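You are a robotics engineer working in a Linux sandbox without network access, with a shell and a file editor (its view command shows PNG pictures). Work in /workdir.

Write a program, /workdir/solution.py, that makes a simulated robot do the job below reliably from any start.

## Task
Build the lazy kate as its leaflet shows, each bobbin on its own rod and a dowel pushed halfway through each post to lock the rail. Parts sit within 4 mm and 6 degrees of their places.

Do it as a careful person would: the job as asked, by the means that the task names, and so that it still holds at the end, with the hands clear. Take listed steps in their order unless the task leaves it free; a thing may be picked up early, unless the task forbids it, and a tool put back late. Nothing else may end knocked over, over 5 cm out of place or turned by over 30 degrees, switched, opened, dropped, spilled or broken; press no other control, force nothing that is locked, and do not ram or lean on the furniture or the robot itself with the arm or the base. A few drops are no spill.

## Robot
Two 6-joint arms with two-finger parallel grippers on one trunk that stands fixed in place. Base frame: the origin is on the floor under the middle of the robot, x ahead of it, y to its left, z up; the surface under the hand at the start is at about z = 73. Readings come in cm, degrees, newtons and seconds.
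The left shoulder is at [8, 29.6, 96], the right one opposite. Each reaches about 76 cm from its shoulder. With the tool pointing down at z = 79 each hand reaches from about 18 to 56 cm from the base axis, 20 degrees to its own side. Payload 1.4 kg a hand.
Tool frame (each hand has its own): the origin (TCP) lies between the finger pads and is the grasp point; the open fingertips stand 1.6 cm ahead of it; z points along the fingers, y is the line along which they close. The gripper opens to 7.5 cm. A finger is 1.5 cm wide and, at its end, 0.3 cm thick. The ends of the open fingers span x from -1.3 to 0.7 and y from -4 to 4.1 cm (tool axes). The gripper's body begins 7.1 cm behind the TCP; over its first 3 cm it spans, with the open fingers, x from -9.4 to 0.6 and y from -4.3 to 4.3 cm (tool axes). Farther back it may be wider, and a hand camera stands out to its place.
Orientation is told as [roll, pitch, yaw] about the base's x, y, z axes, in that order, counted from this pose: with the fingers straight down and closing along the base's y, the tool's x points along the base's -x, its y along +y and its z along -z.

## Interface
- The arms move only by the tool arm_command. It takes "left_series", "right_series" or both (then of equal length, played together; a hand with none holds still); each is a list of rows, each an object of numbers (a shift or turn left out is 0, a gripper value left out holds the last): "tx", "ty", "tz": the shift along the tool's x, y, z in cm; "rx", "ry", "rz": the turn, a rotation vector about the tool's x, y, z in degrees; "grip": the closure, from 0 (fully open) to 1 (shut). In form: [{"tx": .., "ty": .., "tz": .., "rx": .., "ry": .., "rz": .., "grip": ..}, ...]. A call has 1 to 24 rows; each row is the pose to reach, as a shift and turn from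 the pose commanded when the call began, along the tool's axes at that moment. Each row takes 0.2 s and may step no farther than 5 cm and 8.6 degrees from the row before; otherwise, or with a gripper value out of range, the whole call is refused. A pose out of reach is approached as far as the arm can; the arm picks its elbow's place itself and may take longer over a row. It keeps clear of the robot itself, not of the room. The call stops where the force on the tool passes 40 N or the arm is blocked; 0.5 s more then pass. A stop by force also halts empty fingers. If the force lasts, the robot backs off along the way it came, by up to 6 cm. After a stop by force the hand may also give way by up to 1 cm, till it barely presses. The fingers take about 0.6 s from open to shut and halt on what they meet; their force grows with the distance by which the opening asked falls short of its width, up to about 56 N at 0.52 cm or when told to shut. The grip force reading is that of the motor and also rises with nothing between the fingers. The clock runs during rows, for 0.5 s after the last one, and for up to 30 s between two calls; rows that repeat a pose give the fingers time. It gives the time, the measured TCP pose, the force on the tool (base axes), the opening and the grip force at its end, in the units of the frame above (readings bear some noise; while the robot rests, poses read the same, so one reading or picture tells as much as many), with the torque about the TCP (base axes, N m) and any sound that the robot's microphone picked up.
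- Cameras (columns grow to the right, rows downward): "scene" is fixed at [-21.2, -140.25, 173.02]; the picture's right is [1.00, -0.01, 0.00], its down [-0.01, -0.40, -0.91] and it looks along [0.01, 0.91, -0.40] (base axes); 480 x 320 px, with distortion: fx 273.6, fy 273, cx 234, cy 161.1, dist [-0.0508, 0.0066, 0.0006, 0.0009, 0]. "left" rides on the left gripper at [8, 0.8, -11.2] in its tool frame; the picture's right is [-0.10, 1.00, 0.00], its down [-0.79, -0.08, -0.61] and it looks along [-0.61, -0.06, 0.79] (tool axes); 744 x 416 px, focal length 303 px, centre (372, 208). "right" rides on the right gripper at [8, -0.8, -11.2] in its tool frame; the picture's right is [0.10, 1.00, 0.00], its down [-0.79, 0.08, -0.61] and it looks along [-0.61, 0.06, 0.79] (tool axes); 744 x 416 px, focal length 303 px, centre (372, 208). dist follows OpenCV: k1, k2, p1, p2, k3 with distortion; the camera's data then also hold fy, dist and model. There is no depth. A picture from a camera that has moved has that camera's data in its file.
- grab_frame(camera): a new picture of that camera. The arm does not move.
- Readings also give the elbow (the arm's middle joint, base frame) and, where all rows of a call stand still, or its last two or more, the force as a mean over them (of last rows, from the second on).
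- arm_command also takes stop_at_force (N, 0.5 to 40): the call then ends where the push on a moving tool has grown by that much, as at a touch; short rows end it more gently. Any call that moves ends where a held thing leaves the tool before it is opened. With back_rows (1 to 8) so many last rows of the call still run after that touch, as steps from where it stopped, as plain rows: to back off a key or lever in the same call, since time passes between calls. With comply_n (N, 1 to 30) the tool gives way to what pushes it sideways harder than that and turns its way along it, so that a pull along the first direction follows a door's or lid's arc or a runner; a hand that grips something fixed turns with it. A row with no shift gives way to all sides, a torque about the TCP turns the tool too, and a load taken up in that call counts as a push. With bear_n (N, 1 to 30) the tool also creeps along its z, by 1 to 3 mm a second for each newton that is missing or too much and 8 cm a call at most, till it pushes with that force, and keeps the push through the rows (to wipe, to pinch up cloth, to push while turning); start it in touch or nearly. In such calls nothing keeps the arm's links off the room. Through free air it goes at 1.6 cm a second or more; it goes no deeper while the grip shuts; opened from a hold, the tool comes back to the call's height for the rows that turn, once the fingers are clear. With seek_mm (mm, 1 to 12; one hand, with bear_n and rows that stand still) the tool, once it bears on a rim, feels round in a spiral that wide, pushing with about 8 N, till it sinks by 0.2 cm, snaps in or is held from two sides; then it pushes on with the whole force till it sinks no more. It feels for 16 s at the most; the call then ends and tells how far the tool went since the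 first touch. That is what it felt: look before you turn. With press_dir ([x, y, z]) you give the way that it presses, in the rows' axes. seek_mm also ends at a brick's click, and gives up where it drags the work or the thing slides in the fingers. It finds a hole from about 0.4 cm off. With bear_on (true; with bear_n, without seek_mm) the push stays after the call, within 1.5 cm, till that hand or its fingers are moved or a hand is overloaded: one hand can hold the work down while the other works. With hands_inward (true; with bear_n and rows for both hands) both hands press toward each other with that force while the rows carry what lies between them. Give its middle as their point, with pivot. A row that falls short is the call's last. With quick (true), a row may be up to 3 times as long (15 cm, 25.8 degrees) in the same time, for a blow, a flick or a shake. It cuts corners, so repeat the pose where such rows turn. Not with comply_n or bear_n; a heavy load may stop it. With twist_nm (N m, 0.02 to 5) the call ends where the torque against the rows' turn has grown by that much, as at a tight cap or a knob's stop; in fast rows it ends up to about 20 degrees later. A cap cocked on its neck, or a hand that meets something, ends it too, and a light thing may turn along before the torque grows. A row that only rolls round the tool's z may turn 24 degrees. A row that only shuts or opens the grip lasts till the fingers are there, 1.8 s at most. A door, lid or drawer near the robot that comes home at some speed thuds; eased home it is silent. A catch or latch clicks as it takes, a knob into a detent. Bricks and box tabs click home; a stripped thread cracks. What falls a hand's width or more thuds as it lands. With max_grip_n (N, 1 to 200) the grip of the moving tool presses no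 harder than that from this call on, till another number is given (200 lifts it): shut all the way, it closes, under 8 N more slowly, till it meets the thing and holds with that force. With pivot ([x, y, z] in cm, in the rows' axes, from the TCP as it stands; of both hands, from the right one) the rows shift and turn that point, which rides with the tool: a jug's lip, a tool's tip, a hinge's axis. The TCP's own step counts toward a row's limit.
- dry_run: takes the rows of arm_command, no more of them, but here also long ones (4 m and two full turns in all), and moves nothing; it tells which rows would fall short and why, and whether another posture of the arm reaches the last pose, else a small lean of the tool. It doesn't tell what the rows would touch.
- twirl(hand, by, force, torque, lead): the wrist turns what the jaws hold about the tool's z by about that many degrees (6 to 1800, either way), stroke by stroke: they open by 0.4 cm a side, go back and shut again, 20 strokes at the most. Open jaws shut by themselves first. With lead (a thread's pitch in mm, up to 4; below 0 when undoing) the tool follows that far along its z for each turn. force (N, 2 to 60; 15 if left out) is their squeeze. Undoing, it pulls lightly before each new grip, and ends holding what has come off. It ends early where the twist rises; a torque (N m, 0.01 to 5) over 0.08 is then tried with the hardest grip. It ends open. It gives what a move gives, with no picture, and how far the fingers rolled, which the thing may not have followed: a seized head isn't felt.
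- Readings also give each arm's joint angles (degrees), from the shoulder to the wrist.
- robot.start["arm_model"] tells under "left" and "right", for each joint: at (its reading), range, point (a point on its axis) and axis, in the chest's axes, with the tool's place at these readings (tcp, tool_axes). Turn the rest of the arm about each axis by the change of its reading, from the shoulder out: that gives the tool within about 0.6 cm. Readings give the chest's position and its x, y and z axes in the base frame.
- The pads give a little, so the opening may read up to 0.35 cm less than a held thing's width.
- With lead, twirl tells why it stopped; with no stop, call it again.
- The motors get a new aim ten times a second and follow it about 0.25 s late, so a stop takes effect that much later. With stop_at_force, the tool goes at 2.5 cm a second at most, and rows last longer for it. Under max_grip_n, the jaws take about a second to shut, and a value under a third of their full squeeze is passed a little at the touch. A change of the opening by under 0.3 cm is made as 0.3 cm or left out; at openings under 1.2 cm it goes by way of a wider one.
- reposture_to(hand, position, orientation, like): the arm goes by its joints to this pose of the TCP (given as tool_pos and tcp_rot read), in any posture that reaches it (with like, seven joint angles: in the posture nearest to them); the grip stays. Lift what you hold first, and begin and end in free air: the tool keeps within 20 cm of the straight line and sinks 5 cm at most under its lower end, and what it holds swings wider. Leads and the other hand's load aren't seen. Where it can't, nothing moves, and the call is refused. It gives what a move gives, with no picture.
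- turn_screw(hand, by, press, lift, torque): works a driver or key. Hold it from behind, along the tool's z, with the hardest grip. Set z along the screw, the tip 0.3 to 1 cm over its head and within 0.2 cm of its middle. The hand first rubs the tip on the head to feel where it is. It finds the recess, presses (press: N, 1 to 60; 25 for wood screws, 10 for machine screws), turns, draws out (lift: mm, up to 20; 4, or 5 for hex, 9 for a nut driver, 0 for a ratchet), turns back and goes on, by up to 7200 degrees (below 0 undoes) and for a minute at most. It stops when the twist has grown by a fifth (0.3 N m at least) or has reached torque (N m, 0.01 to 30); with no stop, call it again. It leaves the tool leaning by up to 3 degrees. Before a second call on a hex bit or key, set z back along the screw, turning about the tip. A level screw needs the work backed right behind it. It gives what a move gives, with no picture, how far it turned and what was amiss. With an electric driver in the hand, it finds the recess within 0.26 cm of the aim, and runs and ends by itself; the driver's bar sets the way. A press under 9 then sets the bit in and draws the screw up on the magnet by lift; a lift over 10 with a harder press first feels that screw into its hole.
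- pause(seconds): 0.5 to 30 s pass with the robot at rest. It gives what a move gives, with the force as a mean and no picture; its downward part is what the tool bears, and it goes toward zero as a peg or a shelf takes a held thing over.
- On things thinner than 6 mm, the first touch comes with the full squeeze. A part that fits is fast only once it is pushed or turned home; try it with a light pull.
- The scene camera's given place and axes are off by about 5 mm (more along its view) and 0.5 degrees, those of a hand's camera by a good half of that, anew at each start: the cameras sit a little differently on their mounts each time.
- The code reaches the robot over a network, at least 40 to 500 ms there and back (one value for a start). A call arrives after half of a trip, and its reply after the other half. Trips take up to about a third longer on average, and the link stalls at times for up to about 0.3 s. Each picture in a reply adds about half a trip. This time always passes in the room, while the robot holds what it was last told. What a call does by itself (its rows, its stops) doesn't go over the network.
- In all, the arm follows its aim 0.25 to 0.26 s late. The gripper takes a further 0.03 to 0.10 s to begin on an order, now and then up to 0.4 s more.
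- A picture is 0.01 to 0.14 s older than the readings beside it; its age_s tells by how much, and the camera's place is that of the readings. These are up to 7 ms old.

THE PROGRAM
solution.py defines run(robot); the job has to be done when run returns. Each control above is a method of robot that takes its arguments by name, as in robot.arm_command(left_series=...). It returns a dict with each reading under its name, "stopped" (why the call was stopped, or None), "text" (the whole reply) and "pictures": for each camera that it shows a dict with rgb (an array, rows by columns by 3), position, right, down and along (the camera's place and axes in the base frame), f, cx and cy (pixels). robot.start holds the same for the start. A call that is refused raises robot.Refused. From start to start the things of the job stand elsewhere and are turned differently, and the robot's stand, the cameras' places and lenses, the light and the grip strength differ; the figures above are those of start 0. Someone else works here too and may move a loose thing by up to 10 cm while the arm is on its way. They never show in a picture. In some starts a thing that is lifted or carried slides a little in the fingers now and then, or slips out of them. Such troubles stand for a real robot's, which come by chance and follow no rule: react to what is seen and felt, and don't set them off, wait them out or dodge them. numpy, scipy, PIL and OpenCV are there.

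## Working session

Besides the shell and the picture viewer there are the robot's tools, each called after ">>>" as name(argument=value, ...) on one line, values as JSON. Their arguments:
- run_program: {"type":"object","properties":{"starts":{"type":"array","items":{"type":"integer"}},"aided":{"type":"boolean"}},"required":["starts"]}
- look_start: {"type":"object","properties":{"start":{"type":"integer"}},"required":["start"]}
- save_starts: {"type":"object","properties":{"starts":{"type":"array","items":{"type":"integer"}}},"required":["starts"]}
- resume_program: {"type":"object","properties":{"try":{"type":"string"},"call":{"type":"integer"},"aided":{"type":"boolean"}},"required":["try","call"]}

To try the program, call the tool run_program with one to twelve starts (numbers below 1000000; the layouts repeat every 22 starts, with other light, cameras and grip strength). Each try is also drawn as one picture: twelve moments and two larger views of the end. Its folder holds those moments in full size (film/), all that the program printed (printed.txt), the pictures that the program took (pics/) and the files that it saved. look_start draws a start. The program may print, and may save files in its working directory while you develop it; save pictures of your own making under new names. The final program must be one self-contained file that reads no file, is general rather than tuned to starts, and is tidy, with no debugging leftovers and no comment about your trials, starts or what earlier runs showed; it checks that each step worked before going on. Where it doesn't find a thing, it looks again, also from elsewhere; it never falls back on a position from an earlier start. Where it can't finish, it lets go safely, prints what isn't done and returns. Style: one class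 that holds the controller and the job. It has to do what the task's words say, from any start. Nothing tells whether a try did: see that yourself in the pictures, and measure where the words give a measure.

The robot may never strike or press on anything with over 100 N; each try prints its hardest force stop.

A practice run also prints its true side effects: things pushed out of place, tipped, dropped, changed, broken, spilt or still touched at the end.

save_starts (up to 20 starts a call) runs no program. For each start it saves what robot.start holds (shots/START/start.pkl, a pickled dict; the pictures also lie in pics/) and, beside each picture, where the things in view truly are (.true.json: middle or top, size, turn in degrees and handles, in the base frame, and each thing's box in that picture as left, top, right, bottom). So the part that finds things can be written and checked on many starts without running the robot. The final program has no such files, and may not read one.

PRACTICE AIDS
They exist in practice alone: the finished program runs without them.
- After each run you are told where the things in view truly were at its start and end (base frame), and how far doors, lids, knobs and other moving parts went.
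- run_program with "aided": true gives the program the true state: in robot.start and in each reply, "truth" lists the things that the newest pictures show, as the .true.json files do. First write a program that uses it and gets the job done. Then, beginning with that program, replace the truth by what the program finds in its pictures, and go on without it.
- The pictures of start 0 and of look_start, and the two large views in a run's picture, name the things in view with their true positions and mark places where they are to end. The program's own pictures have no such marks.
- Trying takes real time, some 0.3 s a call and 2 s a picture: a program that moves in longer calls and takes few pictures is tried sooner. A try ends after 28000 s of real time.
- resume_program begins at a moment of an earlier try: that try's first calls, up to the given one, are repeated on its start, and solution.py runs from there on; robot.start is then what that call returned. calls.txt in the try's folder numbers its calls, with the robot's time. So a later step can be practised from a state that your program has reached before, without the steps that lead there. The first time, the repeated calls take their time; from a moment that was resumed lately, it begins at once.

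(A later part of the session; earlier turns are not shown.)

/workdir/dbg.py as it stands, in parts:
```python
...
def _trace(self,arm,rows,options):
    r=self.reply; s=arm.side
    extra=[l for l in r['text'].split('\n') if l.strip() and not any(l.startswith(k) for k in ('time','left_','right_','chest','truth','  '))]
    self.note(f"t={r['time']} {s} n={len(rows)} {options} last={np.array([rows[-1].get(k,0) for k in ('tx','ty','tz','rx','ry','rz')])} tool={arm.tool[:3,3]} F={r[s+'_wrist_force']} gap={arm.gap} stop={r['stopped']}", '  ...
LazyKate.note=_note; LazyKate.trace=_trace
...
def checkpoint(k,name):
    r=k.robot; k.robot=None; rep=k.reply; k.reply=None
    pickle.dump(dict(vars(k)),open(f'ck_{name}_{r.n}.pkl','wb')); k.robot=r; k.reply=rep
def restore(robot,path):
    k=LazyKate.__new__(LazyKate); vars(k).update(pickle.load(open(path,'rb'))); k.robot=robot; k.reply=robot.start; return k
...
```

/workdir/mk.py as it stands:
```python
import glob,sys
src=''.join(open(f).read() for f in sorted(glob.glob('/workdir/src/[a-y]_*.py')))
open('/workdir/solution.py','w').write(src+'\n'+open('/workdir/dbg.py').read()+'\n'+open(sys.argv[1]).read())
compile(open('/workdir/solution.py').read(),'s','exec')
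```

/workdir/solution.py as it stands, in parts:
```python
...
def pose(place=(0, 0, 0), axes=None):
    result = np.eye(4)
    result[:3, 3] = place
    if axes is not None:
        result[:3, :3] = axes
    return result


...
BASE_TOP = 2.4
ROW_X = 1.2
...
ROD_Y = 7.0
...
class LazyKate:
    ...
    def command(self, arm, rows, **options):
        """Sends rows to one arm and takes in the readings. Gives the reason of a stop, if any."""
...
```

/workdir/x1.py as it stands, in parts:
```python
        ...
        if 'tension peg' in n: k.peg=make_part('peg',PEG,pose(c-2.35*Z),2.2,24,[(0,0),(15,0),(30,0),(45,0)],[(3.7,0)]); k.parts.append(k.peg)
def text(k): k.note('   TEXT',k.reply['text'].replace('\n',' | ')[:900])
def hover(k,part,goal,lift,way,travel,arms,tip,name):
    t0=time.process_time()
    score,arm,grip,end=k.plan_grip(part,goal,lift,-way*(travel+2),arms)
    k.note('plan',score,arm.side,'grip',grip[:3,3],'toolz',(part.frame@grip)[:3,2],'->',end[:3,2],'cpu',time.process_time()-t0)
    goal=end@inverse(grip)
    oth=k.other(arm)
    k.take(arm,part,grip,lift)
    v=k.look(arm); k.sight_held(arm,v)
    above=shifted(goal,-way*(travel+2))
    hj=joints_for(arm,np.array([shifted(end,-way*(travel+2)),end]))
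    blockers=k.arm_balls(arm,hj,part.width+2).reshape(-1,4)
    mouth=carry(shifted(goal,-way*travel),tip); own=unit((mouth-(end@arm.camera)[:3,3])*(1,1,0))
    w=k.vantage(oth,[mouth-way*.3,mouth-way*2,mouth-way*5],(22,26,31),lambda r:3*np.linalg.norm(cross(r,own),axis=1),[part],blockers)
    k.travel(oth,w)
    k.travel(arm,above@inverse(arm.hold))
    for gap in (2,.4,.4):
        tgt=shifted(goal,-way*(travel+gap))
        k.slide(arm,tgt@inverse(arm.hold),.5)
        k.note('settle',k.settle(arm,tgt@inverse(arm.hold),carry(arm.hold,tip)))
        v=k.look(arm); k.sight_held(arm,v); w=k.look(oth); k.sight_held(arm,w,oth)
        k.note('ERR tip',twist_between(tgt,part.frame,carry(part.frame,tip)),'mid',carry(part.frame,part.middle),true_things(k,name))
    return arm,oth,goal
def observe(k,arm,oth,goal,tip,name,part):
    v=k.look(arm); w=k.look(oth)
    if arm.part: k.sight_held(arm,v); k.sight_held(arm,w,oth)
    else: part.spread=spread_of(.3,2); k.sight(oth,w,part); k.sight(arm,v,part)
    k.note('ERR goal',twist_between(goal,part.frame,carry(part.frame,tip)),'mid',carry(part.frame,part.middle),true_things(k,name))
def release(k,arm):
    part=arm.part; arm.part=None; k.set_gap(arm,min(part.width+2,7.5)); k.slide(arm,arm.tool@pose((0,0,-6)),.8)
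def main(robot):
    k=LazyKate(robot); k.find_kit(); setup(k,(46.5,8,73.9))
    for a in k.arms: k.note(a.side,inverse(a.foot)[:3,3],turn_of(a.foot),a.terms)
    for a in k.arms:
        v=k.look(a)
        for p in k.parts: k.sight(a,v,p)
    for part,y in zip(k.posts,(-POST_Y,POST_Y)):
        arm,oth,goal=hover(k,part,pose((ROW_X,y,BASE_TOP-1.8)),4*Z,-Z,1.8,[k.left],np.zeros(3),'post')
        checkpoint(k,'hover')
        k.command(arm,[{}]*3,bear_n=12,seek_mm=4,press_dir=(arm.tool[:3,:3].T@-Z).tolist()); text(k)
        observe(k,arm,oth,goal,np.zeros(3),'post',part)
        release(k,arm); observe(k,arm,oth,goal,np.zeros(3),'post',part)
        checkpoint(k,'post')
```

```bash
cd /workdir; cat runs/009_start0/notes.txt | cut -c1-420
```

```text
[1] t=1.9 left n=6 {} last=[ 4.25  2.98 -2.03  1.27 -6.02 24.68] tool=[-16.94  24.09  26.98] F=[1.9, -1.8, 1.6] gap=7.5 stop=None left joints allow a turn about the tool's z of: [110.0, -140.0]
[2] t=4.4 right n=9 {} last=[  0.15 -20.4   -5.29  -0.85  -6.17 -24.81] tool=[-16.74 -23.72  27.15] F=[2.5, 1.1, 1.1] gap=7.5 stop=None right joints allow a turn about the tool's z of: [130.0, -120.0]
[3] mount left [-0.18 -0.02 -0.08  0.11  0.09 -0.07]
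[3] kit 0.7982456140350878 (0, -4, 0)
[3] anchor left 0.8 273 [-1.15  0.63  0.17 -1.   -1.85 -0.01]
[4] mount right [-0.69  0.22  0.62 -0.05  0.18  0.04]
[4] kit 0.9098712446351931 (0, 0, 0)
[4] anchor right 0.91 211 [ 0.17 -0.61  0.32 -1.34 -2.59  3.1 ]
[4] left [46.48  8.16 73.77] [-0.18 -0.19  0.04] [[ 0.04 -0.8  -0.48 -0.36 -0.5  -0.04]
 [ 0.    0.11  0.14  0.6   0.6  -0.  ]
 [-0.1  -0.1  -0.1  -0.1  -0.1  -0.1 ]
 [ 0.   -0.   -0.   -0.   -0.   -0.  ]]
[4] right [46.81  7.67 73.84] [-0.32 -0.31  1.19] [[ 0.94 -0.62 -0.48 -0.43 -1.69  1.09]
 [ 0.    0.11  0.14  0.6   0.6  -0.  ]
 [-0.1  -0.1  -0.1  -0.1  -0.1  -0.1 ]
 [ 0.   -0.   -0.   -0.   -0.01  0.  ]]
[5] anchor left 0.88 261 [-0.    0.   -0.    0.    0.    0.01]
[5] sight left post 1.0 39 [ 0.01 -0.   -0.    0.05 -0.22 -0.14]
[5] sight left post 0.84 63 [ 0.04  0.03 -0.04  0.19 -0.26  0.36]
[5] sight left rod 0.0 0 [0. 0. 0. 0. 0. 0.]
[5] sight left rod 0.76 38 [ 0.    0.02 -0.01  0.11  0.02  0.  ]
[5] sight left rod 0.68 28 [-0.01  0.02 -0.01  0.17  0.03  0.  ]
[5] sight left washer 0.94 49 [-0.01  0.   -0.06  0.19  0.31 -0.  ]
[5] sight left washer 0.94 49 [-0.03  0.01 -0.01  0.01  0.21  0.  ]
[5] sight left washer 1.0 37 [-0.02  0.03 -0.01 -0.16  0.15  0.  ]
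[5] sight left dowel 0.87 26 [-0.02 -0.07  0.05 -0.    0.14 -0.15]
[5] sight left dowel 0.75 21 [-0.01 -0.05  0.02 -0.    0.14 -0.15]
[5] sight left guide 0.0 0 [0. 0. 0. 0. 0. 0.]
[5] sight left red 0.0 0 [0. 0. 0. 0. 0. 0.]
[5] sight left yellow 0.0 0 [0. 0. 0. 0. 0. 0.]
[5] sight left blue 0.0 0 [0. 0. 0. 0. 0. 0.]
[5] sight left rail 0.81 153 [-0.02 -0.01  0.02  0.04 -0.54  0.02]
[5] sight left peg 1.0 23 [ 0.02 -0.04  0.08 -0.15  0.06  0.  ]
[6] anchor right 0.93 211 [-0.04 -0.02 -0.04 -0.01 -0.03  0.03]
[6] sight right post 0.0 0 [-0.  0. -0.  0.  0.  0.]
[6] sight right post 0.0 0 [-0.  0.  0.  0.  0.  0.]
[6] sight right rod 0.0 0 [0. 0. 0. 0. 0. 0.]
[6] sight right rod 0.0 0 [ 0. -0.  0.  0.  0.  0.]
[6] sight right rod 0.0 0 [-0.  0.  0.  0.  0.  0.]
[6] sight right washer 0.97 37 [ 0.01  0.    0.02 -0.28  0.15 -0.01]
[6] sight right washer 1.0 36 [ 0.05  0.   -0.01 -0.16  0.11 -0.03]
[6] sight right washer 0.94 34 [ 0.03  0.01 -0.05 -0.06 -0.01 -0.01]
[6] sight right dowel 0.85 34 [-0.03  0.07  0.02 -0.    0.33  0.02]
[6] sight right dowel 0.88 37 [ 0.05  0.03 -0.01  0.01  0.49 -0.3 ]
[6] sight right guide 0.88 14 [ 0.   -0.02 -0.01  0.04 -0.2  -0.02]
[6] sight right red 0.0 0 [0. 0. 0. 0. 0. 0.]
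[6] sight right yellow 0.54 38 [ 0.04 -0.05 -0.07 -0.17 -0.61 -0.  ]
[6] sight right blue 0.98 84 [ 0.14  0.02 -0.06  0.22 -1.69  0.02]
[6] sight right rail 0.96 151 [ 0.02  0.02  0.02 -0.09 -0.19 -0.07]
[6] sight right peg 1.0 21 [-0.03  0.03 -0.03  0.06 -0.43  0.  ]
[6] plan 9.641293671414363 left grip [ 0.   0.  10.5] toolz [ 0.65 -0.   -0.76] -> [ 0.64  0.   -0.77] cpu 0.017340710000000037
[7] t=7.8 left n=1 {'max_grip_n': 200} last=[0 0 0 0 0 0] tool=[-19.28  18.86  27.45] F=[1.1, -0.9, 0.5] gap=7.5 stop=None left joints allow a turn about the tool's z of: [110.0, -140.0]
[8] t=10.5 left n=10 {} last=[ -9.82  12.94  13.22 -10.09 -33.62 -22.86] tool=[-4.02 25.82 15.49] F=[-0.9, -0.7, 1.3] gap=7.5 stop=None left joints allow a turn about the tool's z of: [110.0, -130.0]
[9] anchor left 0.97 176 [ 0.21  0.21 -0.03 -0.08 -0.34 -0.03]
[9] sight left post 0.93 137 [ 0.07 -0.   -0.13 -0.02 -0.05 -0.23]
[10] t=12.0 left n=1 {'max_grip_n': 200} last=[0 0 0 0 0 0] tool=[-3.78 26.01 15.5 ] F=[-0.3, 0.1, 0.1] gap=4.8 stop=None left joints allow a turn about the tool's z of: [110.0, -130.0]
[11] t=13.7 left n=5 {} last=[ 0.24 -0.02  3.17 -0.29  0.58 -0.59] tool=[-1.95 25.88 12.76] F=[-3.7, -1.0, 0.1] gap=4.8 stop=None left joints allow a turn about the tool's z of: [110.0, -130.0]
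[12] anchor left 0.98 183 [ 0.04  0.06  0.09  0.08 -0.22  0.12]
[12] sight left post 0.96 184 [ 0.   -0.01  0.04  0.01 -0.09 -0.23]
[13] t=15.9 left n=6 {} last=[-0.04 -0.02  2.9   0.01 -0.46  0.5 ] tool=[ 0.05 25.97 10.68] F=[-3.4, -0.1, 0.6] gap=4.8 stop=None left joints allow a turn about the tool's z of: [110.0, -130.0]
[13] settle 0.07092280006837146
[14] t=17.0 left n=1 {'max_grip_n': 200} last=[0 0 0 0 0 0] tool=[ 0.12 25.98 10.69] F=[-0.3, 1.4, 2.1] gap=2.73 stop=None left joints allow a turn about the tool's z of: [110.0, -130.0]
[14] hold [ 0.09 -0.    0.03  0.12  0.2   0.08]
[15] t=19.3 left n=8 {} last=[-2.65  0.04 -2.99 -0.   -0.04  0.  ] tool=[ 0.14 25.99 14.48] F=[-0.8, -0.2, -2.2] gap=2.73 stop=None left joints allow a turn about the tool's z of: [110.0, -130.0]
[16] anchor left 0.99 136 [ 0.01 -0.    0.03 -0.02 -0.08  0.08]
[16] held left own post 1.0 125 [ 0.04 -0.01  0.1  -0.24  0.35  0.2 ]
[17] t=22.5 right n=11 {} last=[ -9.67  -4.39  16.12 -18.64 -43.11 -28.92] tool=[ -6.85 -27.94  12.5 ] F=[-1.2, 0.5, 1.5] gap=7.5 stop=None right joints allow a turn about the tool's z of: [170.0, -70.0]
[18] t=26.6 left n=17 {} last=[ -1.61 -38.75  -0.02  -0.2    0.02  -0.49] tool=[  1.37 -12.78  15.14] F=[-3.5, 3.8, -0.8] gap=2.73 stop=None left joints allow a turn about the tool's z of: [160.0, -80.0]
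[19] t=27.7 left n=2 {} last=[ 0.26 -0.02  0.07 -0.53 -0.31 -0.13] tool=[  1.19 -12.84  15.09] F=[-1.5, 2.5, 0.4] gap=2.73 stop=None left joints allow a turn about the tool's z of: [160.0, -80.0]
[20] t=28.8 left n=2 {} last=[ 0.07  0.03  0.1   0.14 -0.    0.02] tool=[  1.15 -12.79  14.92] F=[0.5, -0.2, 0.7] gap=2.73 stop=None left joints allow a turn about the tool's z of: [160.0, -80.0]
[21] t=29.9 left n=2 {} last=[-0.03 -0.01  0.03  0.21 -0.12 -0.04] tool=[  1.09 -12.69  14.56] F=[2.1, -3.4, -1.0] gap=2.73 stop=None left joints allow a turn about the tool's z of: [160.0, -80.0]
[22] t=30.9 left n=2 {} last=[-0.33 -0.11 -0.2   0.32 -0.25 -0.1 ] tool=[  1.18 -12.81  14.78] F=[0.4, 0.9, -2.6] gap=2.73 stop=None left joints allow a turn about the tool's z of: [160.0, -80.0]
[23] t=32.0 left n=2 {} last=[-0.08  0.01 -0.06  0.1   0.02  0.03] tool=[  1.2  -12.83  14.81] F=[0.2, -0.8, -1.3] gap=2.73 stop=None left joints allow a turn about the tool's z of: [160.0, -80.0]
[24] t=33.0 left n=2 {} last=[-0.06  0.02 -0.05  0.09  0.04  0.04] tool=[  1.21 -12.82  14.86] F=[0.8, -0.3, -2.2] gap=2.73 stop=None left joints allow a turn about the tool's z of: [160.0, -80.0]
[24] settle 0.06471807030233581
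[25] anchor left 1.0 65 [ 0.1   0.19 -0.22  0.31 -0.01 -0.1 ]
[25] held left own post 0.98 123 [ 0.06  0.02 -0.02  0.01  0.49  0.12]
[26] anchor right 0.95 166 [-0.22 -0.04 -0.2  -0.01 -1.08 -0.5 ]
[26] held left witness post 0.99 68 [-0.03  0.05  0.1  -0.03  0.17 -0.76]
[26] ERR tip [ 0.02  0.22 -0.17  0.35  0.22  0.08] mid [  1.25 -12.63  12.43] [([0.0, 35.0, 8.4], -90.0, 0), ([1.2, -12.7, 12.4], -89.0, 0)]
[27] t=35.3 left n=4 {} last=[ 0.99 -0.17  1.03  0.32 -0.22 -0.17] tool=[  1.27 -12.72  13.9 ] F=[-0.1, 0.0, 1.1] gap=2.73 stop=None left joints allow a turn about the tool's z of: [160.0, -80.0]
[28] t=36.3 left n=2 {} last=[ 0.46 -0.09  0.39 -0.01  0.15  0.05] tool=[  1.28 -12.76  13.32] F=[0.9, 0.4, 1.4] gap=2.73 stop=None left joints allow a turn about the tool's z of: [160.0, -80.0]
[29] t=37.4 left n=2 {} last=[ 0.06 -0.04 -0.04 -0.04  0.14  0.06] tool=[  1.27 -12.94  13.22] F=[-3.1, 5.3, -0.3] gap=2.73 stop=None left joints allow a turn about the tool's z of: [160.0, -80.0]
[30] t=38.5 left n=2 {} last=[ 0.02  0.09 -0.08 -0.08  0.11 -0.03] tool=[  1.27 -12.92  13.24] F=[0.4, 0.2, -0.5] gap=2.73 stop=None left joints allow a turn about the tool's z of: [160.0, -80.0]
[31] t=39.5 left n=2 {} last=[ 0.02  0.08 -0.08 -0.09  0.13 -0.01] tool=[  1.13 -12.78  13.01] F=[3.7, -3.6, -0.5] gap=2.73 stop=None left joints allow a turn about the tool's z of: [160.0, -80.0]
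[32] t=40.6 left n=2 {} last=[-0.16 -0.02 -0.13  0.08 -0.06 -0.1 ] tool=[  1.14 -12.8   13.08] F=[-0.3, -0.4, -1.9] gap=2.73 stop=None left joints allow a turn about the tool's z of: [160.0, -80.0]
[32] settle 0.23318891520502066
[33] anchor left 0.96 78 [-0.02  0.07 -0.08  0.13  0.14 -0.04]
[33] held left own post 1.0 127 [ 0.02  0.   -0.01  0.09  0.23  0.14]
[34] anchor right 0.94 152 [-0.02 -0.   -0.04  0.11 -0.06 -0.03]
[34] held left witness post 0.99 67 [-0.02  0.02  0.01 -0.03 -0.1  -0.78]
[34] ERR tip [-0.12  0.13 -0.35  0.32  0.19 -0.13] mid [  1.11 -12.72  10.65] [([0.0, 35.0, 8.4], -90.0, 0), ([1.1, -12.7, 10.6], -89.0, 0)]
[35] t=42.4 left n=2 {} last=[-0.29 -0.07 -0.21  0.17 -0.19 -0.31] tool=[  1.08 -12.75  13.42] F=[1.2, -1.5, -1.1] gap=2.73 stop=None left joints allow a turn about the tool's z of: [160.0, -80.0]
[36] t=43.5 left n=2 {} last=[ 0.   -0.04  0.1  -0.11 -0.06 -0.11] tool=[  1.14 -12.8   13.51] F=[-2.0, 3.4, -1.4] gap=2.73 stop=None left joints allow a turn about the tool's z of: [160.0, -80.0]
[37] t=44.5 left n=2 {} last=[ 0.08 -0.    0.12 -0.18  0.04 -0.07] tool=[  1.25 -12.9   13.68] F=[0.4, -0.5, 0.4] gap=2.73 stop=None left joints allow a turn about the tool's z of: [160.0, -80.0]
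[38] t=45.6 left n=2 {} last=[ 0.31  0.1   0.23 -0.18  0.04  0.11] tool=[  1.08 -12.76  13.32] F=[0.1, -1.1, 0.7] gap=2.73 stop=None left joints allow a turn about the tool's z of: [160.0, -80.0]
[39] t=46.7 left n=2 {} last=[-0.04 -0.04  0.05  0.04 -0.18 -0.04] tool=[  1.08 -12.74  13.19] F=[-2.5, 2.2, 0.4] gap=2.73 stop=None left joints allow a turn about the tool's z of: [160.0, -80.0]
[40] t=47.8 left n=2 {} last=[-0.1  -0.05 -0.02  0.1  -0.2  -0.05] tool=[  1.15 -12.81  13.13] F=[1.1, -1.9, -0.3] gap=2.73 stop=None left joints allow a turn about the tool's z of: [160.0, -80.0]
[40] settle 0.1780290839279589
[41] anchor left 0.96 77 [ 0.02 -0.   -0.03 -0.    0.   -0.  ]
[41] held left own post 1.0 124 [ 0.02 -0.   -0.    0.11  0.25  0.25]
[42] anchor right 0.93 149 [-0.02 -0.01 -0.03  0.06 -0.03 -0.03]
[42] held left witness post 0.9 61 [-0.01  0.01 -0.01 -0.02 -0.06 -0.8 ]
[42] ERR tip [-0.02 -0.03 -0.22 -0.06 -0.03  0.09] mid [  1.18 -12.82  10.78] [([0.0, 35.0, 8.4], -90.0, 0), ([1.2, -12.8, 10.7], -89.0, 0)]
[43] t=52.5 left n=3 {'bear_n': 12, 'seek_mm': 4, 'press_dir': [0.650501057717279, -0.0032382445235851036, 0.7594984448180958]} last=[0 0 0 0 0 0] tool=[  1.45 -12.85  11.14] F=[-1.3, 1.7, 2.3] gap=2.73 stop=stopped in row 3 (left hand): it sank and bears again, or is held from two sides; the commanded pose is now the measured one left joints allow a turn about the tool's z of: [160.0, -80.0] | the left tool went sin
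[43]    TEXT time: 52.5 | left_tool_pos: [47.96, -5.0, 85.27] | left_tcp_rot: [0.8, -41.1, -0.1] | left_wrist_force: [-1.3, 1.7, 2.3] | left_mean force: [-2.3, 0.91, 5.98] | left_moment: [0.02, 0.04, 0.02] | left_finger_gap: 2.73 | left_grip_force: 56.0 | left_joint angles: [45.7, 46.6, 0.0, 73.4, 29.1, 118.7, 37.9] | left_elbow: [20.81, 14.78, 114.09] | right_tool_pos: [39.38, -20.18, 86.39] | right_tcp_rot: [4.1, -
[44] anchor left 0.91 96 [-0.07 -0.04 -0.08  0.01 -0.21 -0.29]
[45] anchor right 0.93 142 [-0.03 -0.   -0.03  0.06 -0.05 -0.02]
[45] held left own post 1.0 133 [-0.08 -0.   -0.06  0.28  0.4   0.08]
[45] held left witness post 0.98 58 [-0.11  0.04  0.06  0.12  0.65 -0.35]
[45] ERR goal [ 0.19 -0.02 -0.01  0.57 -0.1  -0.19] mid [  1.38 -12.9    8.79] [([0.0, 35.0, 8.4], -90.0, 0), ([1.3, -12.9, 8.8], -90.0, 1)]
[46] t=54.3 left n=1 {'max_grip_n': 200} last=[0 0 0 0 0 0] tool=[  1.36 -12.91  11.11] F=[-0.8, -0.1, 0.9] gap=4.82 stop=None left joints allow a turn about the tool's z of: [160.0, -80.0]
[47] t=56.8 left n=9 {} last=[-0.04  0.03 -5.96  0.03  0.03  0.  ] tool=[ -2.34 -12.97  15.3 ] F=[3.3, -2.2, 0.3] gap=4.82 stop=None left joints allow a turn about the tool's z of: [160.0, -70.0]
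[48] anchor left 0.96 108 [ 0.1   0.06 -0.06 -0.02 -0.11  0.02]
[49] anchor right 0.95 144 [-0.01 -0.   -0.02  0.03 -0.03 -0.02]
[49] sight right post 0.98 93 [-0.09  0.18 -0.02 -0.44  0.08 -1.06]
[49] sight left post 0.89 147 [ 0.   -0.1  -0.02 -0.12  0.04  0.85]
[49] ERR goal [ 0.09 -0.02 -0.04  0.01  0.02 -0.4 ] mid [  1.29 -12.82   8.76] [([0.0, 35.0, 8.4], -90.0, 0), ([1.2, -12.8, 8.8], -90.0, 0)]
[49] plan 9.902900334485969 left grip [ 0.   0.  10.5] toolz [ 0.5   0.01 -0.86] -> [ 0.5   0.   -0.87] cpu 0.024864879999999978
[50] t=58.6 left n=1 {'max_grip_n': 200} last=[0 0 0 0 0 0] tool=[ -2.35 -12.93  15.27] F=[2.5, -1.5, -0.3] gap=7.5 stop=None left joints allow a turn about the tool's z of: [160.0, -70.0]
[51] t=63.8 left n=22 {} last=[ 0.33 48.02 -0.14 -0.48 11.31  0.17] tool=[-3.3  34.89 16.15] F=[-1.0, -0.7, 1.4] gap=7.5 stop=None left joints allow a turn about the tool's z of: [100.0, -140.0]
[52] anchor left 0.99 233 [-0.07  0.16  0.04 -0.   -0.25  0.16]
[52] sight left post 0.86 149 [ 0.04 -0.01 -0.05 -0.11  0.22 -0.2 ]
[53] t=65.2 left n=1 {'max_grip_n': 200} last=[0 0 0 0 0 0] tool=[-3.3  35.03 16.16] F=[-3.0, -0.8, -0.3] gap=4.8 stop=None left joints allow a turn about the tool's z of: [100.0, -140.0]
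[54] t=66.9 left n=5 {} last=[-0.17 -0.13  3.46  0.67 -0.05  0.31] tool=[-1.55 35.21 13.29] F=[-3.7, -1.0, -0.1] gap=4.8 stop=None left joints allow a turn about the tool's z of: [100.0, -140.0]
[55] anchor left 0.99 206 [-0.   -0.06 -0.07 -0.03 -0.02 -0.13]
[55] sight left post 0.95 198 [ 0.01 -0.04 -0.11 -0.02 -0.64 -0.75]
[56] t=69.1 left n=6 {} last=[-0.03 -0.22  3.1   0.41 -0.84  0.48] tool=[ 0.14 34.98 10.6 ] F=[1.3, 1.0, 0.8] gap=4.8 stop=None left joints allow a turn about the tool's z of: [100.0, -140.0]
[57] t=70.2 left n=2 {} last=[ 0.08 -0.01  0.03 -0.04  0.29  0.01] tool=[ 0.17 34.91 10.54] F=[-1.3, -0.4, 0.0] gap=4.8 stop=None left joints allow a turn about the tool's z of: [100.0, -140.0]
[58] t=71.2 left n=2 {} last=[ 0.08  0.04 -0.01 -0.09  0.22 -0.05] tool=[ 0.17 34.87 10.37] F=[-2.3, -0.5, 0.2] gap=4.8 stop=None left joints allow a turn about the tool's z of: [100.0, -140.0]
[59] t=72.3 left n=2 {} last=[ 0.02  0.07 -0.11 -0.14  0.01  0.  ] tool=[ 0.14 34.89 10.39] F=[-0.1, -1.1, 0.6] gap=4.8 stop=None left joints allow a turn about the tool's z of: [100.0, -140.0]
[60] t=73.4 left n=2 {} last=[ 0.01  0.05 -0.09 -0.14  0.02  0.01] tool=[ 0.04 34.92 10.42] F=[4.2, 2.2, 0.5] gap=4.8 stop=None left joints allow a turn about the tool's z of: [100.0, -140.0]
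[61] t=74.4 left n=2 {} last=[-0.05  0.04 -0.04  0.01 -0.06  0.02] tool=[ 0.07 34.93 10.45] F=[-0.5, 0.2, -0.8] gap=4.8 stop=None left joints allow a turn about the tool's z of: [100.0, -140.0]
[61] settle 0.07078297666775431
[62] t=75.9 left n=1 {'max_grip_n': 200} last=[0 0 0 0 0 0] tool=[ 0.1  34.95 10.48] F=[-0.2, 0.0, 0.2] gap=2.73 stop=None left joints allow a turn about the tool's z of: [100.0, -140.0]
[62] hold [ 0.02  0.02 -0.04 -0.02  0.02 -0.04]
[63] t=78.2 left n=8 {} last=[-2.05  0.05 -3.43 -0.01 -0.03  0.  ] tool=[-0.04 34.89 14.27] F=[0.0, 0.1, -2.9] gap=2.73 stop=None left joints allow a turn about the tool's z of: [100.0, -140.0]
[64] anchor left 0.99 183 [ 0.01 -0.04 -0.    0.05  0.07  0.05]
[64] held left own post 0.97 124 [ 0.03 -0.02  0.26  0.61 -0.37 -0.33]
[65] t=82.1 right n=14 {} last=[-13.78  13.23  17.51  -1.2    0.8    0.13] tool=[-6.72 -2.38 12.49] F=[-2.5, -2.8, 1.2] gap=7.5 stop=None right joints allow a turn about the tool's z of: [130.0, -110.0]
[66] t=85.0 left n=11 {} last=[ -1.57 -22.07   0.15   0.51   0.34  -0.88] tool=[ 1.11 13.1  14.93] F=[-1.7, 0.3, 0.0] gap=2.73 stop=None left joints allow a turn about the tool's z of: [130.0, -110.0]
[67] t=86.1 left n=2 {} last=[ 0.05 -0.31  0.29  0.13 -0.16 -0.24] tool=[ 1.22 12.9  14.69] F=[-0.2, 1.5, 1.1] gap=2.73 stop=None left joints allow a turn about the tool's z of: [130.0, -110.0]
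[68] t=87.2 left n=2 {} last=[ 0.02 -0.07  0.02  0.03 -0.07  0.08] tool=[ 1.22 12.78 14.64] F=[-0.8, 0.6, -0.7] gap=2.73 stop=None left joints allow a turn about the tool's z of: [130.0, -110.0]
[68] settle 0.03195538867801949
[69] anchor left 1.0 244 [ 0.04  0.04 -0.05 -0.03 -0.11 -0.01]
[69] held left own post 0.93 119 [-0.02  0.01  0.02 -0.06 -0.   -0.54]
[70] anchor right 0.97 232 [ 0.21  0.27  0.24  0.04 -0.53  0.13]
[70] held left witness post 0.93 68 [-0.04  0.04  0.08  0.08  0.79  0.5 ]
[70] ERR tip [ 0.    0.   -0.02 -0.08  0.18  0.18] mid [ 1.23 12.81 12.58] [([1.2, 12.8, 12.6], -90.0, 1), ([1.2, -12.8, 8.8], -90.0, 0)]
[71] t=89.6 left n=5 {} last=[ 0.83 -0.02  1.34  0.02 -0.17  0.2 ] tool=[ 1.36 12.62 13.13] F=[-0.6, -0.1, 0.6] gap=2.73 stop=None left joints allow a turn about the tool's z of: [130.0, -110.0]
[72] t=90.7 left n=2 {} last=[ 0.12  0.12  0.04 -0.09  0.01  0.04] tool=[ 1.25 12.66 12.99] F=[0.9, -0.5, 0.7] gap=2.73 stop=None left joints allow a turn about the tool's z of: [130.0, -110.0]
[73] t=91.7 left n=2 {} last=[-0.    0.08 -0.01 -0.08 -0.07  0.04] tool=[ 1.12 12.72 12.83] F=[2.3, -0.8, -0.8] gap=2.73 stop=None left joints allow a turn about the tool's z of: [130.0, -110.0]
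[74] t=92.8 left n=2 {} last=[-0.14  0.04 -0.06  0.   -0.16  0.08] tool=[ 1.21 12.71 12.87] F=[-1.9, 0.1, -1.1] gap=2.73 stop=None left joints allow a turn about the tool's z of: [130.0, -110.0]
[75] t=93.9 left n=2 {} last=[-0.07  0.05 -0.07 -0.06  0.04  0.06] tool=[ 1.25 12.72 12.93] F=[-0.3, -0.6, -1.9] gap=2.73 stop=None left joints allow a turn about the tool's z of: [130.0, -110.0]
[76] t=95.0 left n=2 {} last=[-0.02  0.04 -0.04 -0.06  0.08  0.07] tool=[ 1.36 12.78 13.  ] F=[-1.5, 0.5, -1.3] gap=2.73 stop=None left joints allow a turn about the tool's z of: [130.0, -110.0]
[76] settle 0.17046204686192334
[77] anchor left 1.0 242 [ 0.01 -0.03 -0.02 -0.07 -0.03 -0.02]
[77] held left own post 0.88 113 [ 0.01 -0.01 -0.03 -0.04  0.34 -0.17]
[78] anchor right 0.98 219 [ 0.02  0.01  0.   -0.04  0.03  0.02]
[78] held left witness post 0.91 62 [-0.02  0.03  0.04  0.06  0.62 -0.79]
[78] ERR tip [ 0.16 -0.02 -0.02  0.09 -0.23  0.19] mid [ 1.33 12.77 10.98] [([1.3, 12.7, 11.0], -90.0, 0)]
[79] t=96.7 left n=2 {} last=[ 0.1   0.03 -0.08  0.17  0.23  0.12] tool=[ 1.33 12.77 12.99] F=[3.2, -1.5, -2.3] gap=2.73 stop=None left joints allow a turn about the tool's z of: [130.0, -110.0]
[80] t=97.8 left n=2 {} last=[ 0.05  0.01 -0.03  0.08  0.1  -0.02] tool=[ 1.21 12.79 12.96] F=[2.8, -0.8, -1.1] gap=2.73 stop=None left joints allow a turn about the tool's z of: [130.0, -110.0]
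[80] settle 0.04704123894569877
[81] anchor left 1.0 256 [-0.03 -0.01 -0.04  0.01  0.05 -0.02]
[81] held left own post 0.94 120 [ 0.01 -0.01 -0.04 -0.03  0.43  0.18]
[82] anchor right 0.97 216 [ 0.02  0.01  0.01 -0.02  0.03  0.  ]
[82] held left witness post 0.87 59 [-0.03  0.02  0.03  0.05  0.29 -0.  ]
[82] ERR tip [-0.12  0.02 -0.11  0.14  0.14  0.06] mid [ 1.1  12.8  10.89] [([1.1, 12.8, 10.9], -90.0, 1), ([1.2, -12.8, 8.8], -90.0, 0)]
[83] t=102.0 left n=3 {'bear_n': 12, 'seek_mm': 4, 'press_dir': [0.49854785621027486, 0.007654973110577053, 0.8668283777396854]} last=[0 0 0 0 0 0] tool=[ 1.44 12.78 10.86] F=[1.2, -0.8, 3.4] gap=2.73 stop=stopped in row 3 (left hand): it sank and bears again, or is held from two sides; the commanded pose is now the measured one left joints allow a turn about the tool's z of: [130.0, -110.0] | the left tool went sinc
[83]    TEXT time: 102.0 | left_tool_pos: [47.92, 20.86, 84.72] | left_tcp_rot: [-0.1, -30.0, 0.0] | left_wrist_force: [1.2, -0.8, 3.4] | left_mean force: [-1.56, -0.27, 6.5] | left_moment: [0.02, 0.08, 0.0] | left_finger_gap: 2.73 | left_grip_force: 56.4 | left_joint angles: [13.7, 24.3, 0.0, 108.6, 17.8, 96.7, 11.9] | left_elbow: [18.5, 27.0, 120.07] | right_tool_pos: [39.81, 5.68, 86.78] | right_tcp_rot: [5.5, -50
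[84] anchor left 0.97 252 [-0.02  0.02 -0.02 -0.05 -0.01 -0.05]
[85] anchor right 0.97 201 [ 0.01 -0.01 -0.01 -0.01 -0.01 -0.06]
[85] held left own post 0.99 120 [-0.03  0.01 -0.06 -0.14  0.45 -0.02]
[85] held left witness post 0.97 61 [-0.05  0.05  0.04  0.08  0.68 -0.26]
[85] ERR goal [ 0.16  0.04 -0.01  0.06  0.   -0.07] mid [ 1.36 12.83  8.79] [([1.3, 12.8, 8.8], -90.0, 1)]
[86] t=103.7 left n=1 {'max_grip_n': 200} last=[0 0 0 0 0 0] tool=[ 1.27 12.86 10.66] F=[1.1, -1.3, 0.8] gap=4.82 stop=None left joints allow a turn about the tool's z of: [130.0, -110.0]
[87] t=106.2 left n=9 {} last=[-0.01  0.06 -5.95  0.    0.02 -0.  ] tool=[-1.4  13.01 15.81] F=[2.7, 0.2, 0.0] gap=4.82 stop=None left joints allow a turn about the tool's z of: [130.0, -110.0]
[88] anchor left 1.0 247 [-0.01  0.03 -0.03  0.   -0.01  0.01]
[89] anchor right 0.97 200 [ 0.02  0.01  0.01 -0.03  0.03 -0.04]
[89] sight right post 0.99 96 [-0.08  0.13 -0.03  0.16 -0.07 -0.12]
[89] sight left post 0.95 158 [-0.02 -0.15 -0.01 -0.19 -0.06  0.09]
[89] ERR goal [ 0.08  0.02 -0.06  0.03 -0.12 -0.1 ] mid [ 1.26 12.82  8.74] [([1.2, 12.8, 8.8], -90.0, 0), ([1.2, -12.8, 8.8], -90.0, 0)]
```

View /workdir/runs/009_start0/film.png

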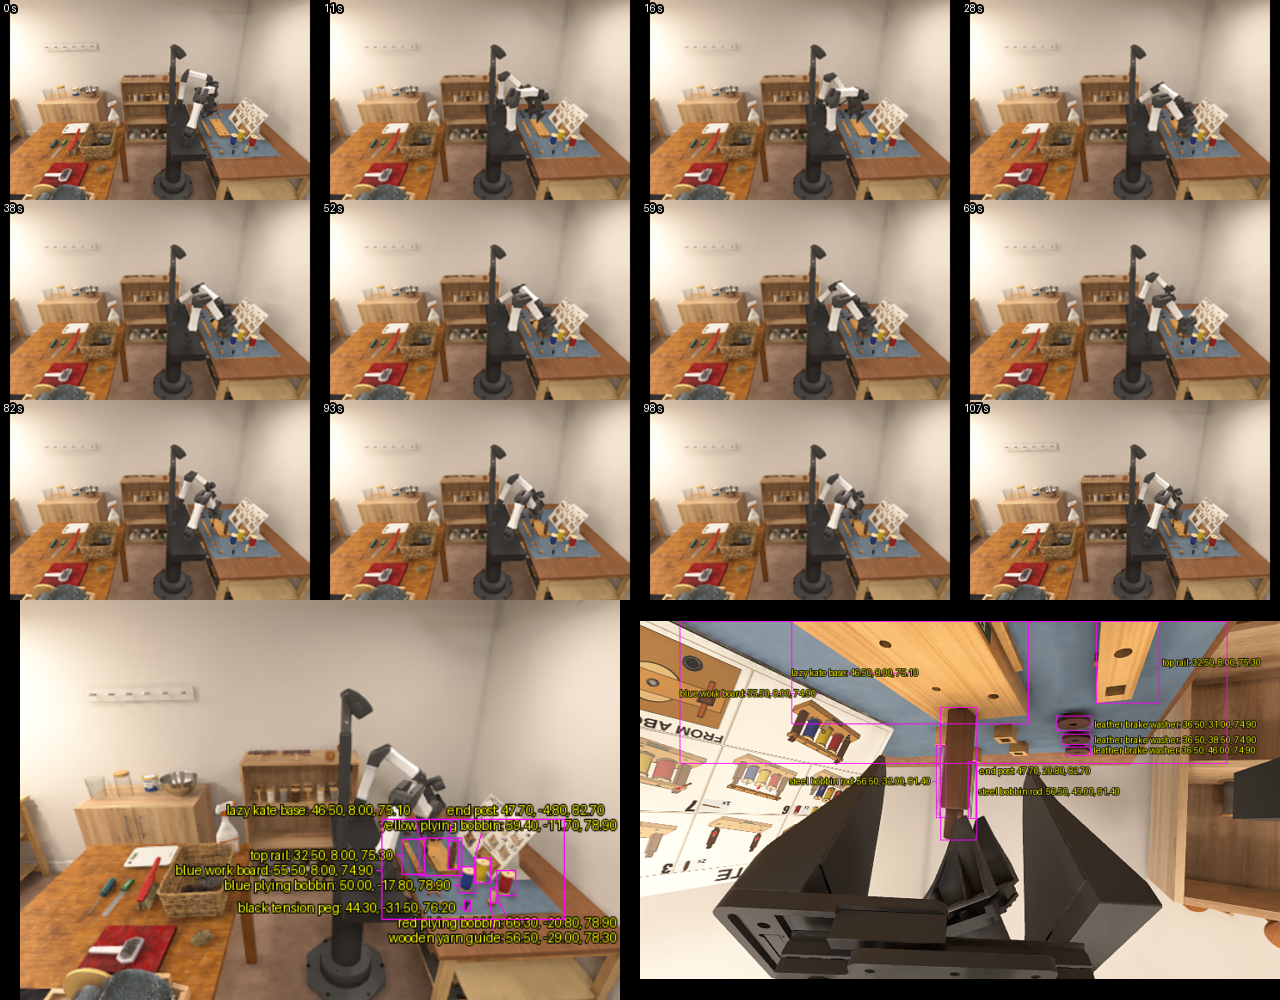

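```bash
cd /workdir
python - <<'E'
s=open('dbg.py').read()
s=s.replace("('time','left_','right_','chest','truth','  ')","('time','left_','right_','chest','truth','  ','left joints','right joints')")
s=s.replace("{options}","{({a:b for a,b in options.items() if a!='press_dir'} or '')}")
open('dbg.py','w').write(s)
x=open('x1.py').read()
lib=x[:x.index('def main')]
lib=lib.replace("def text(k): k.note('   TEXT',k.reply['text'].replace('\\n',' | ')[:900])","def text(k): k.note('   TEXT',[l for l in k.reply['text'].split('\\n') if 'mean' in l or ':' not in l or 'went' in l or 'sound' in l])")
lib=lib.replace("for gap in (2,.4,.4):","for gap in (2,.4):")
open('xlib.py','w').write(lib)
open('mk.py','w').write(open('mk.py').read().replace("open(sys.argv[1]).read()","''.join(open(f).read() for f in sys.argv[1:])"))
E
cat > x2.py <<'E'
def main(robot):
    k=restore(robot,'/workdir/runs/009_start0/ck_post_89.pkl')
    O=np.zeros(3)
    for part,y in zip(k.rods,(-ROD_Y,0,ROD_Y)):
        arm,oth,goal=hover(k,part,pose((ROW_X,y,BASE_TOP-1.8)),5*Z,-Z,1.8,[k.left],O,'rod')
        k.command(arm,[{}]*3,bear_n=12,seek_mm=4,press_dir=(arm.tool[:3,:3].T@-Z).tolist()); text(k)
        observe(k,arm,oth,goal,O,'rod',part)
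        release(k,arm); observe(k,arm,oth,goal,O,'rod',part)
    checkpoint(k,'rods')
E
python mk.py xlib.py x2.py
```

```text
(no output)
```

>>> resume_program(try="009_start0", call=89, aided=true)

```text
start 0: the program ran to its end; ended at 107 s after 0 calls; force stops 0; side effects: none; picture: runs/010_start0/film.png
truly, at the start (base frame, cm): steel bobbin rod middle [56.5, 45.0, 81.4], turned -90.0 degrees; leather brake washer middle [36.5, 46.0, 74.9], turned -90.0 degrees; red plying bobbin middle [66.3, -20.8, 78.9], turned -77.0 degrees; steel bobbin rod middle [56.5, 38.5, 81.4], turned -90.0 degrees; leather brake washer middle [36.5, 38.5, 74.9], turned -90.0 degrees; yellow plying bobbin middle [59.4, -11.7, 78.9], turned 57.0 degrees; steel bobbin rod middle [56.5, 32.0, 81.4], turned -90.0 degrees; leather brake washer middle [36.5, 31.0, 74.9], turned -90.0 degrees; blue plying bobbin middle [50.0, -17.8, 78.9], turned 162.0 degrees; end post middle [46.5, 43.0, 82.3], turned -90.0 degrees; locking dowel middle [34.0, -16.0, 75.4], turned -90.0 degrees; end post middle [46.5, 34.0, 82.3], turned -90.0 degrees; locking dowel middle [34.0, -22.0, 75.4], turned -90.0 degrees; top rail middle [32.5, 8.0, 75.3], turned -90.0 degrees; wooden yarn guide middle [56.5, -29.0, 78.3], turned -90.0 degrees; black tension peg middle [44.3, -31.5, 76.2], turned 7.0 degrees
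truly, at the end (base frame, cm): steel bobbin rod middle [56.5, 45.0, 81.4], turned -90.0 degrees; leather brake washer middle [36.5, 46.0, 74.9], turned -90.0 degrees; red plying bobbin middle [66.3, -20.8, 78.9], turned -77.0 degrees; leather brake washer middle [36.5, 38.5, 74.9], turned -90.0 degrees; yellow plying bobbin middle [59.4, -11.7, 78.9], turned 57.0 degrees; steel bobbin rod middle [56.5, 32.0, 81.4], turned -90.0 degrees; leather brake washer middle [36.5, 31.0, 74.9], turned -90.0 degrees; blue plying bobbin middle [50.0, -17.8, 78.9], turned 162.0 degrees; end post middle [47.7, 20.8, 82.7], turned -90.0 degrees; locking dowel middle [34.0, -16.0, 75.4], turned -90.0 degrees; end post middle [47.7, -4.8, 82.7], turned -90.0 degrees; locking dowel middle [34.0, -22.0, 75.4], turned -90.0 degrees; top rail middle [32.5, 8.0, 75.3], turned -90.0 degrees; wooden yarn guide middle [56.5, -29.0, 78.3], turned -90.0 degrees; black tension peg middle [44.3, -31.5, 76.2], turned 7.0 degrees; lazy kate base middle [46.5, 8.0, 75.1], turned -90.0 degrees
t call last):
  File "solution.py", line 1172, in run
    try: main(rec)
         ~~~~^^^^^
  File "solution.py", line 1225, in main
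    k=LazyKate(robot); k.find_kit(); setup(k,(46.5,8,73.9))
  File "solution.py", line 801, in __init__
    self.left, self.right = self.arms = [make_arm(robot.start, side) for side in ('left', 'right')]
                                         ~~~~~~~~^^^^^^^^^^^^^^^^^^^
  File "solution.py", line 706, in make_arm
    camera = inverse(read) @ make_view(start['pictures'][side]).frame
                                       ~~~~~~~~~~~~~~~~~^^^^^^
KeyError: 'left'

calls 0 real 0 cpu 0
```

```bash
cd /workdir; cat > mk.py <<'E'
import glob,sys
src=''.join(open(f).read() for f in sorted(glob.glob('/workdir/src/[a-y]_*.py')))
out=src+'\n'+open('/workdir/dbg.py').read()+'\n'+''.join(open(f).read() for f in sys.argv[1:])
compile(out,'s','exec')
open('/workdir/solution.py','w').write(out)
E
python mk.py xlib.py x2.py; tail -12 solution.py
```

```text
    k.note('ERR goal',twist_between(goal,part.frame,carry(part.frame,tip)),'mid',carry(part.frame,part.middle),true_things(k,name))
def release(k,arm):
    part=arm.part; arm.part=None; k.set_gap(arm,min(part.width+2,7.5)); k.slide(arm,arm.tool@pose((0,0,-6)),.8)
def main(robot):
    k=restore(robot,'/workdir/runs/009_start0/ck_post_89.pkl')
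    O=np.zeros(3)
    for part,y in zip(k.rods,(-ROD_Y,0,ROD_Y)):
        arm,oth,goal=hover(k,part,pose((ROW_X,y,BASE_TOP-1.8)),5*Z,-Z,1.8,[k.left],O,'rod')
        k.command(arm,[{}]*3,bear_n=12,seek_mm=4,press_dir=(arm.tool[:3,:3].T@-Z).tolist()); text(k)
        observe(k,arm,oth,goal,O,'rod',part)
        release(k,arm); observe(k,arm,oth,goal,O,'rod',part)
    checkpoint(k,'rods')
```

>>> resume_program(try="009_start0", call=89, aided=true)

```text
start 0: the program ran to its end; ended at 284 s after 101 calls; force stops 0; side effects: none; picture: runs/011_start0/film.png
truly, at the start (base frame, cm): steel bobbin rod middle [56.5, 45.0, 81.4], turned -90.0 degrees; leather brake washer middle [36.5, 46.0, 74.9], turned -90.0 degrees; red plying bobbin middle [66.3, -20.8, 78.9], turned -77.0 degrees; steel bobbin rod middle [56.5, 38.5, 81.4], turned -90.0 degrees; leather brake washer middle [36.5, 38.5, 74.9], turned -90.0 degrees; yellow plying bobbin middle [59.4, -11.7, 78.9], turned 57.0 degrees; steel bobbin rod middle [56.5, 32.0, 81.4], turned -90.0 degrees; leather brake washer middle [36.5, 31.0, 74.9], turned -90.0 degrees; blue plying bobbin middle [50.0, -17.8, 78.9], turned 162.0 degrees; end post middle [46.5, 43.0, 82.3], turned -90.0 degrees; locking dowel middle [34.0, -16.0, 75.4], turned -90.0 degrees; end post middle [46.5, 34.0, 82.3], turned -90.0 degrees; locking dowel middle [34.0, -22.0, 75.4], turned -90.0 degrees; top rail middle [32.5, 8.0, 75.3], turned -90.0 degrees; wooden yarn guide middle [56.5, -29.0, 78.3], turned -90.0 degrees; black tension peg middle [44.3, -31.5, 76.2], turned 7.0 degrees
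truly, at the end (base frame, cm): steel bobbin rod middle [47.7, 14.9, 81.9], turned -103.0 degrees; leather brake washer middle [36.5, 46.0, 74.9], turned -90.0 degrees; red plying bobbin middle [66.3, -20.8, 78.9], turned -77.0 degrees; steel bobbin rod middle [47.7, 7.9, 81.9], turned -135.0 degrees; leather brake washer middle [36.5, 38.5, 74.9], turned -90.0 degrees; yellow plying bobbin middle [59.4, -11.7, 78.9], turned 57.0 degrees; steel bobbin rod middle [47.5, 1.2, 81.9], turned -120.0 degrees; leather brake washer middle [36.5, 31.0, 74.9], turned -90.0 degrees; blue plying bobbin middle [50.0, -17.8, 78.9], turned 162.0 degrees; end post middle [47.7, 20.8, 82.7], turned -90.0 degrees; end post middle [47.8, -4.9, 82.7], turned -90.0 degrees; top rail middle [32.5, 8.0, 75.3], turned -90.0 degrees; wooden yarn guide middle [56.5, -29.0, 78.3], turned -90.0 degrees; black tension peg middle [44.3, -31.5, 76.2], turned 7.0 degrees; lazy kate base middle [46.5, 7.9, 75.1], turned -90.0 degrees; blue work board middle [55.5, 8.0, 74.9], turned -90.0 degrees
calls 101 real 117 cpu 5
```

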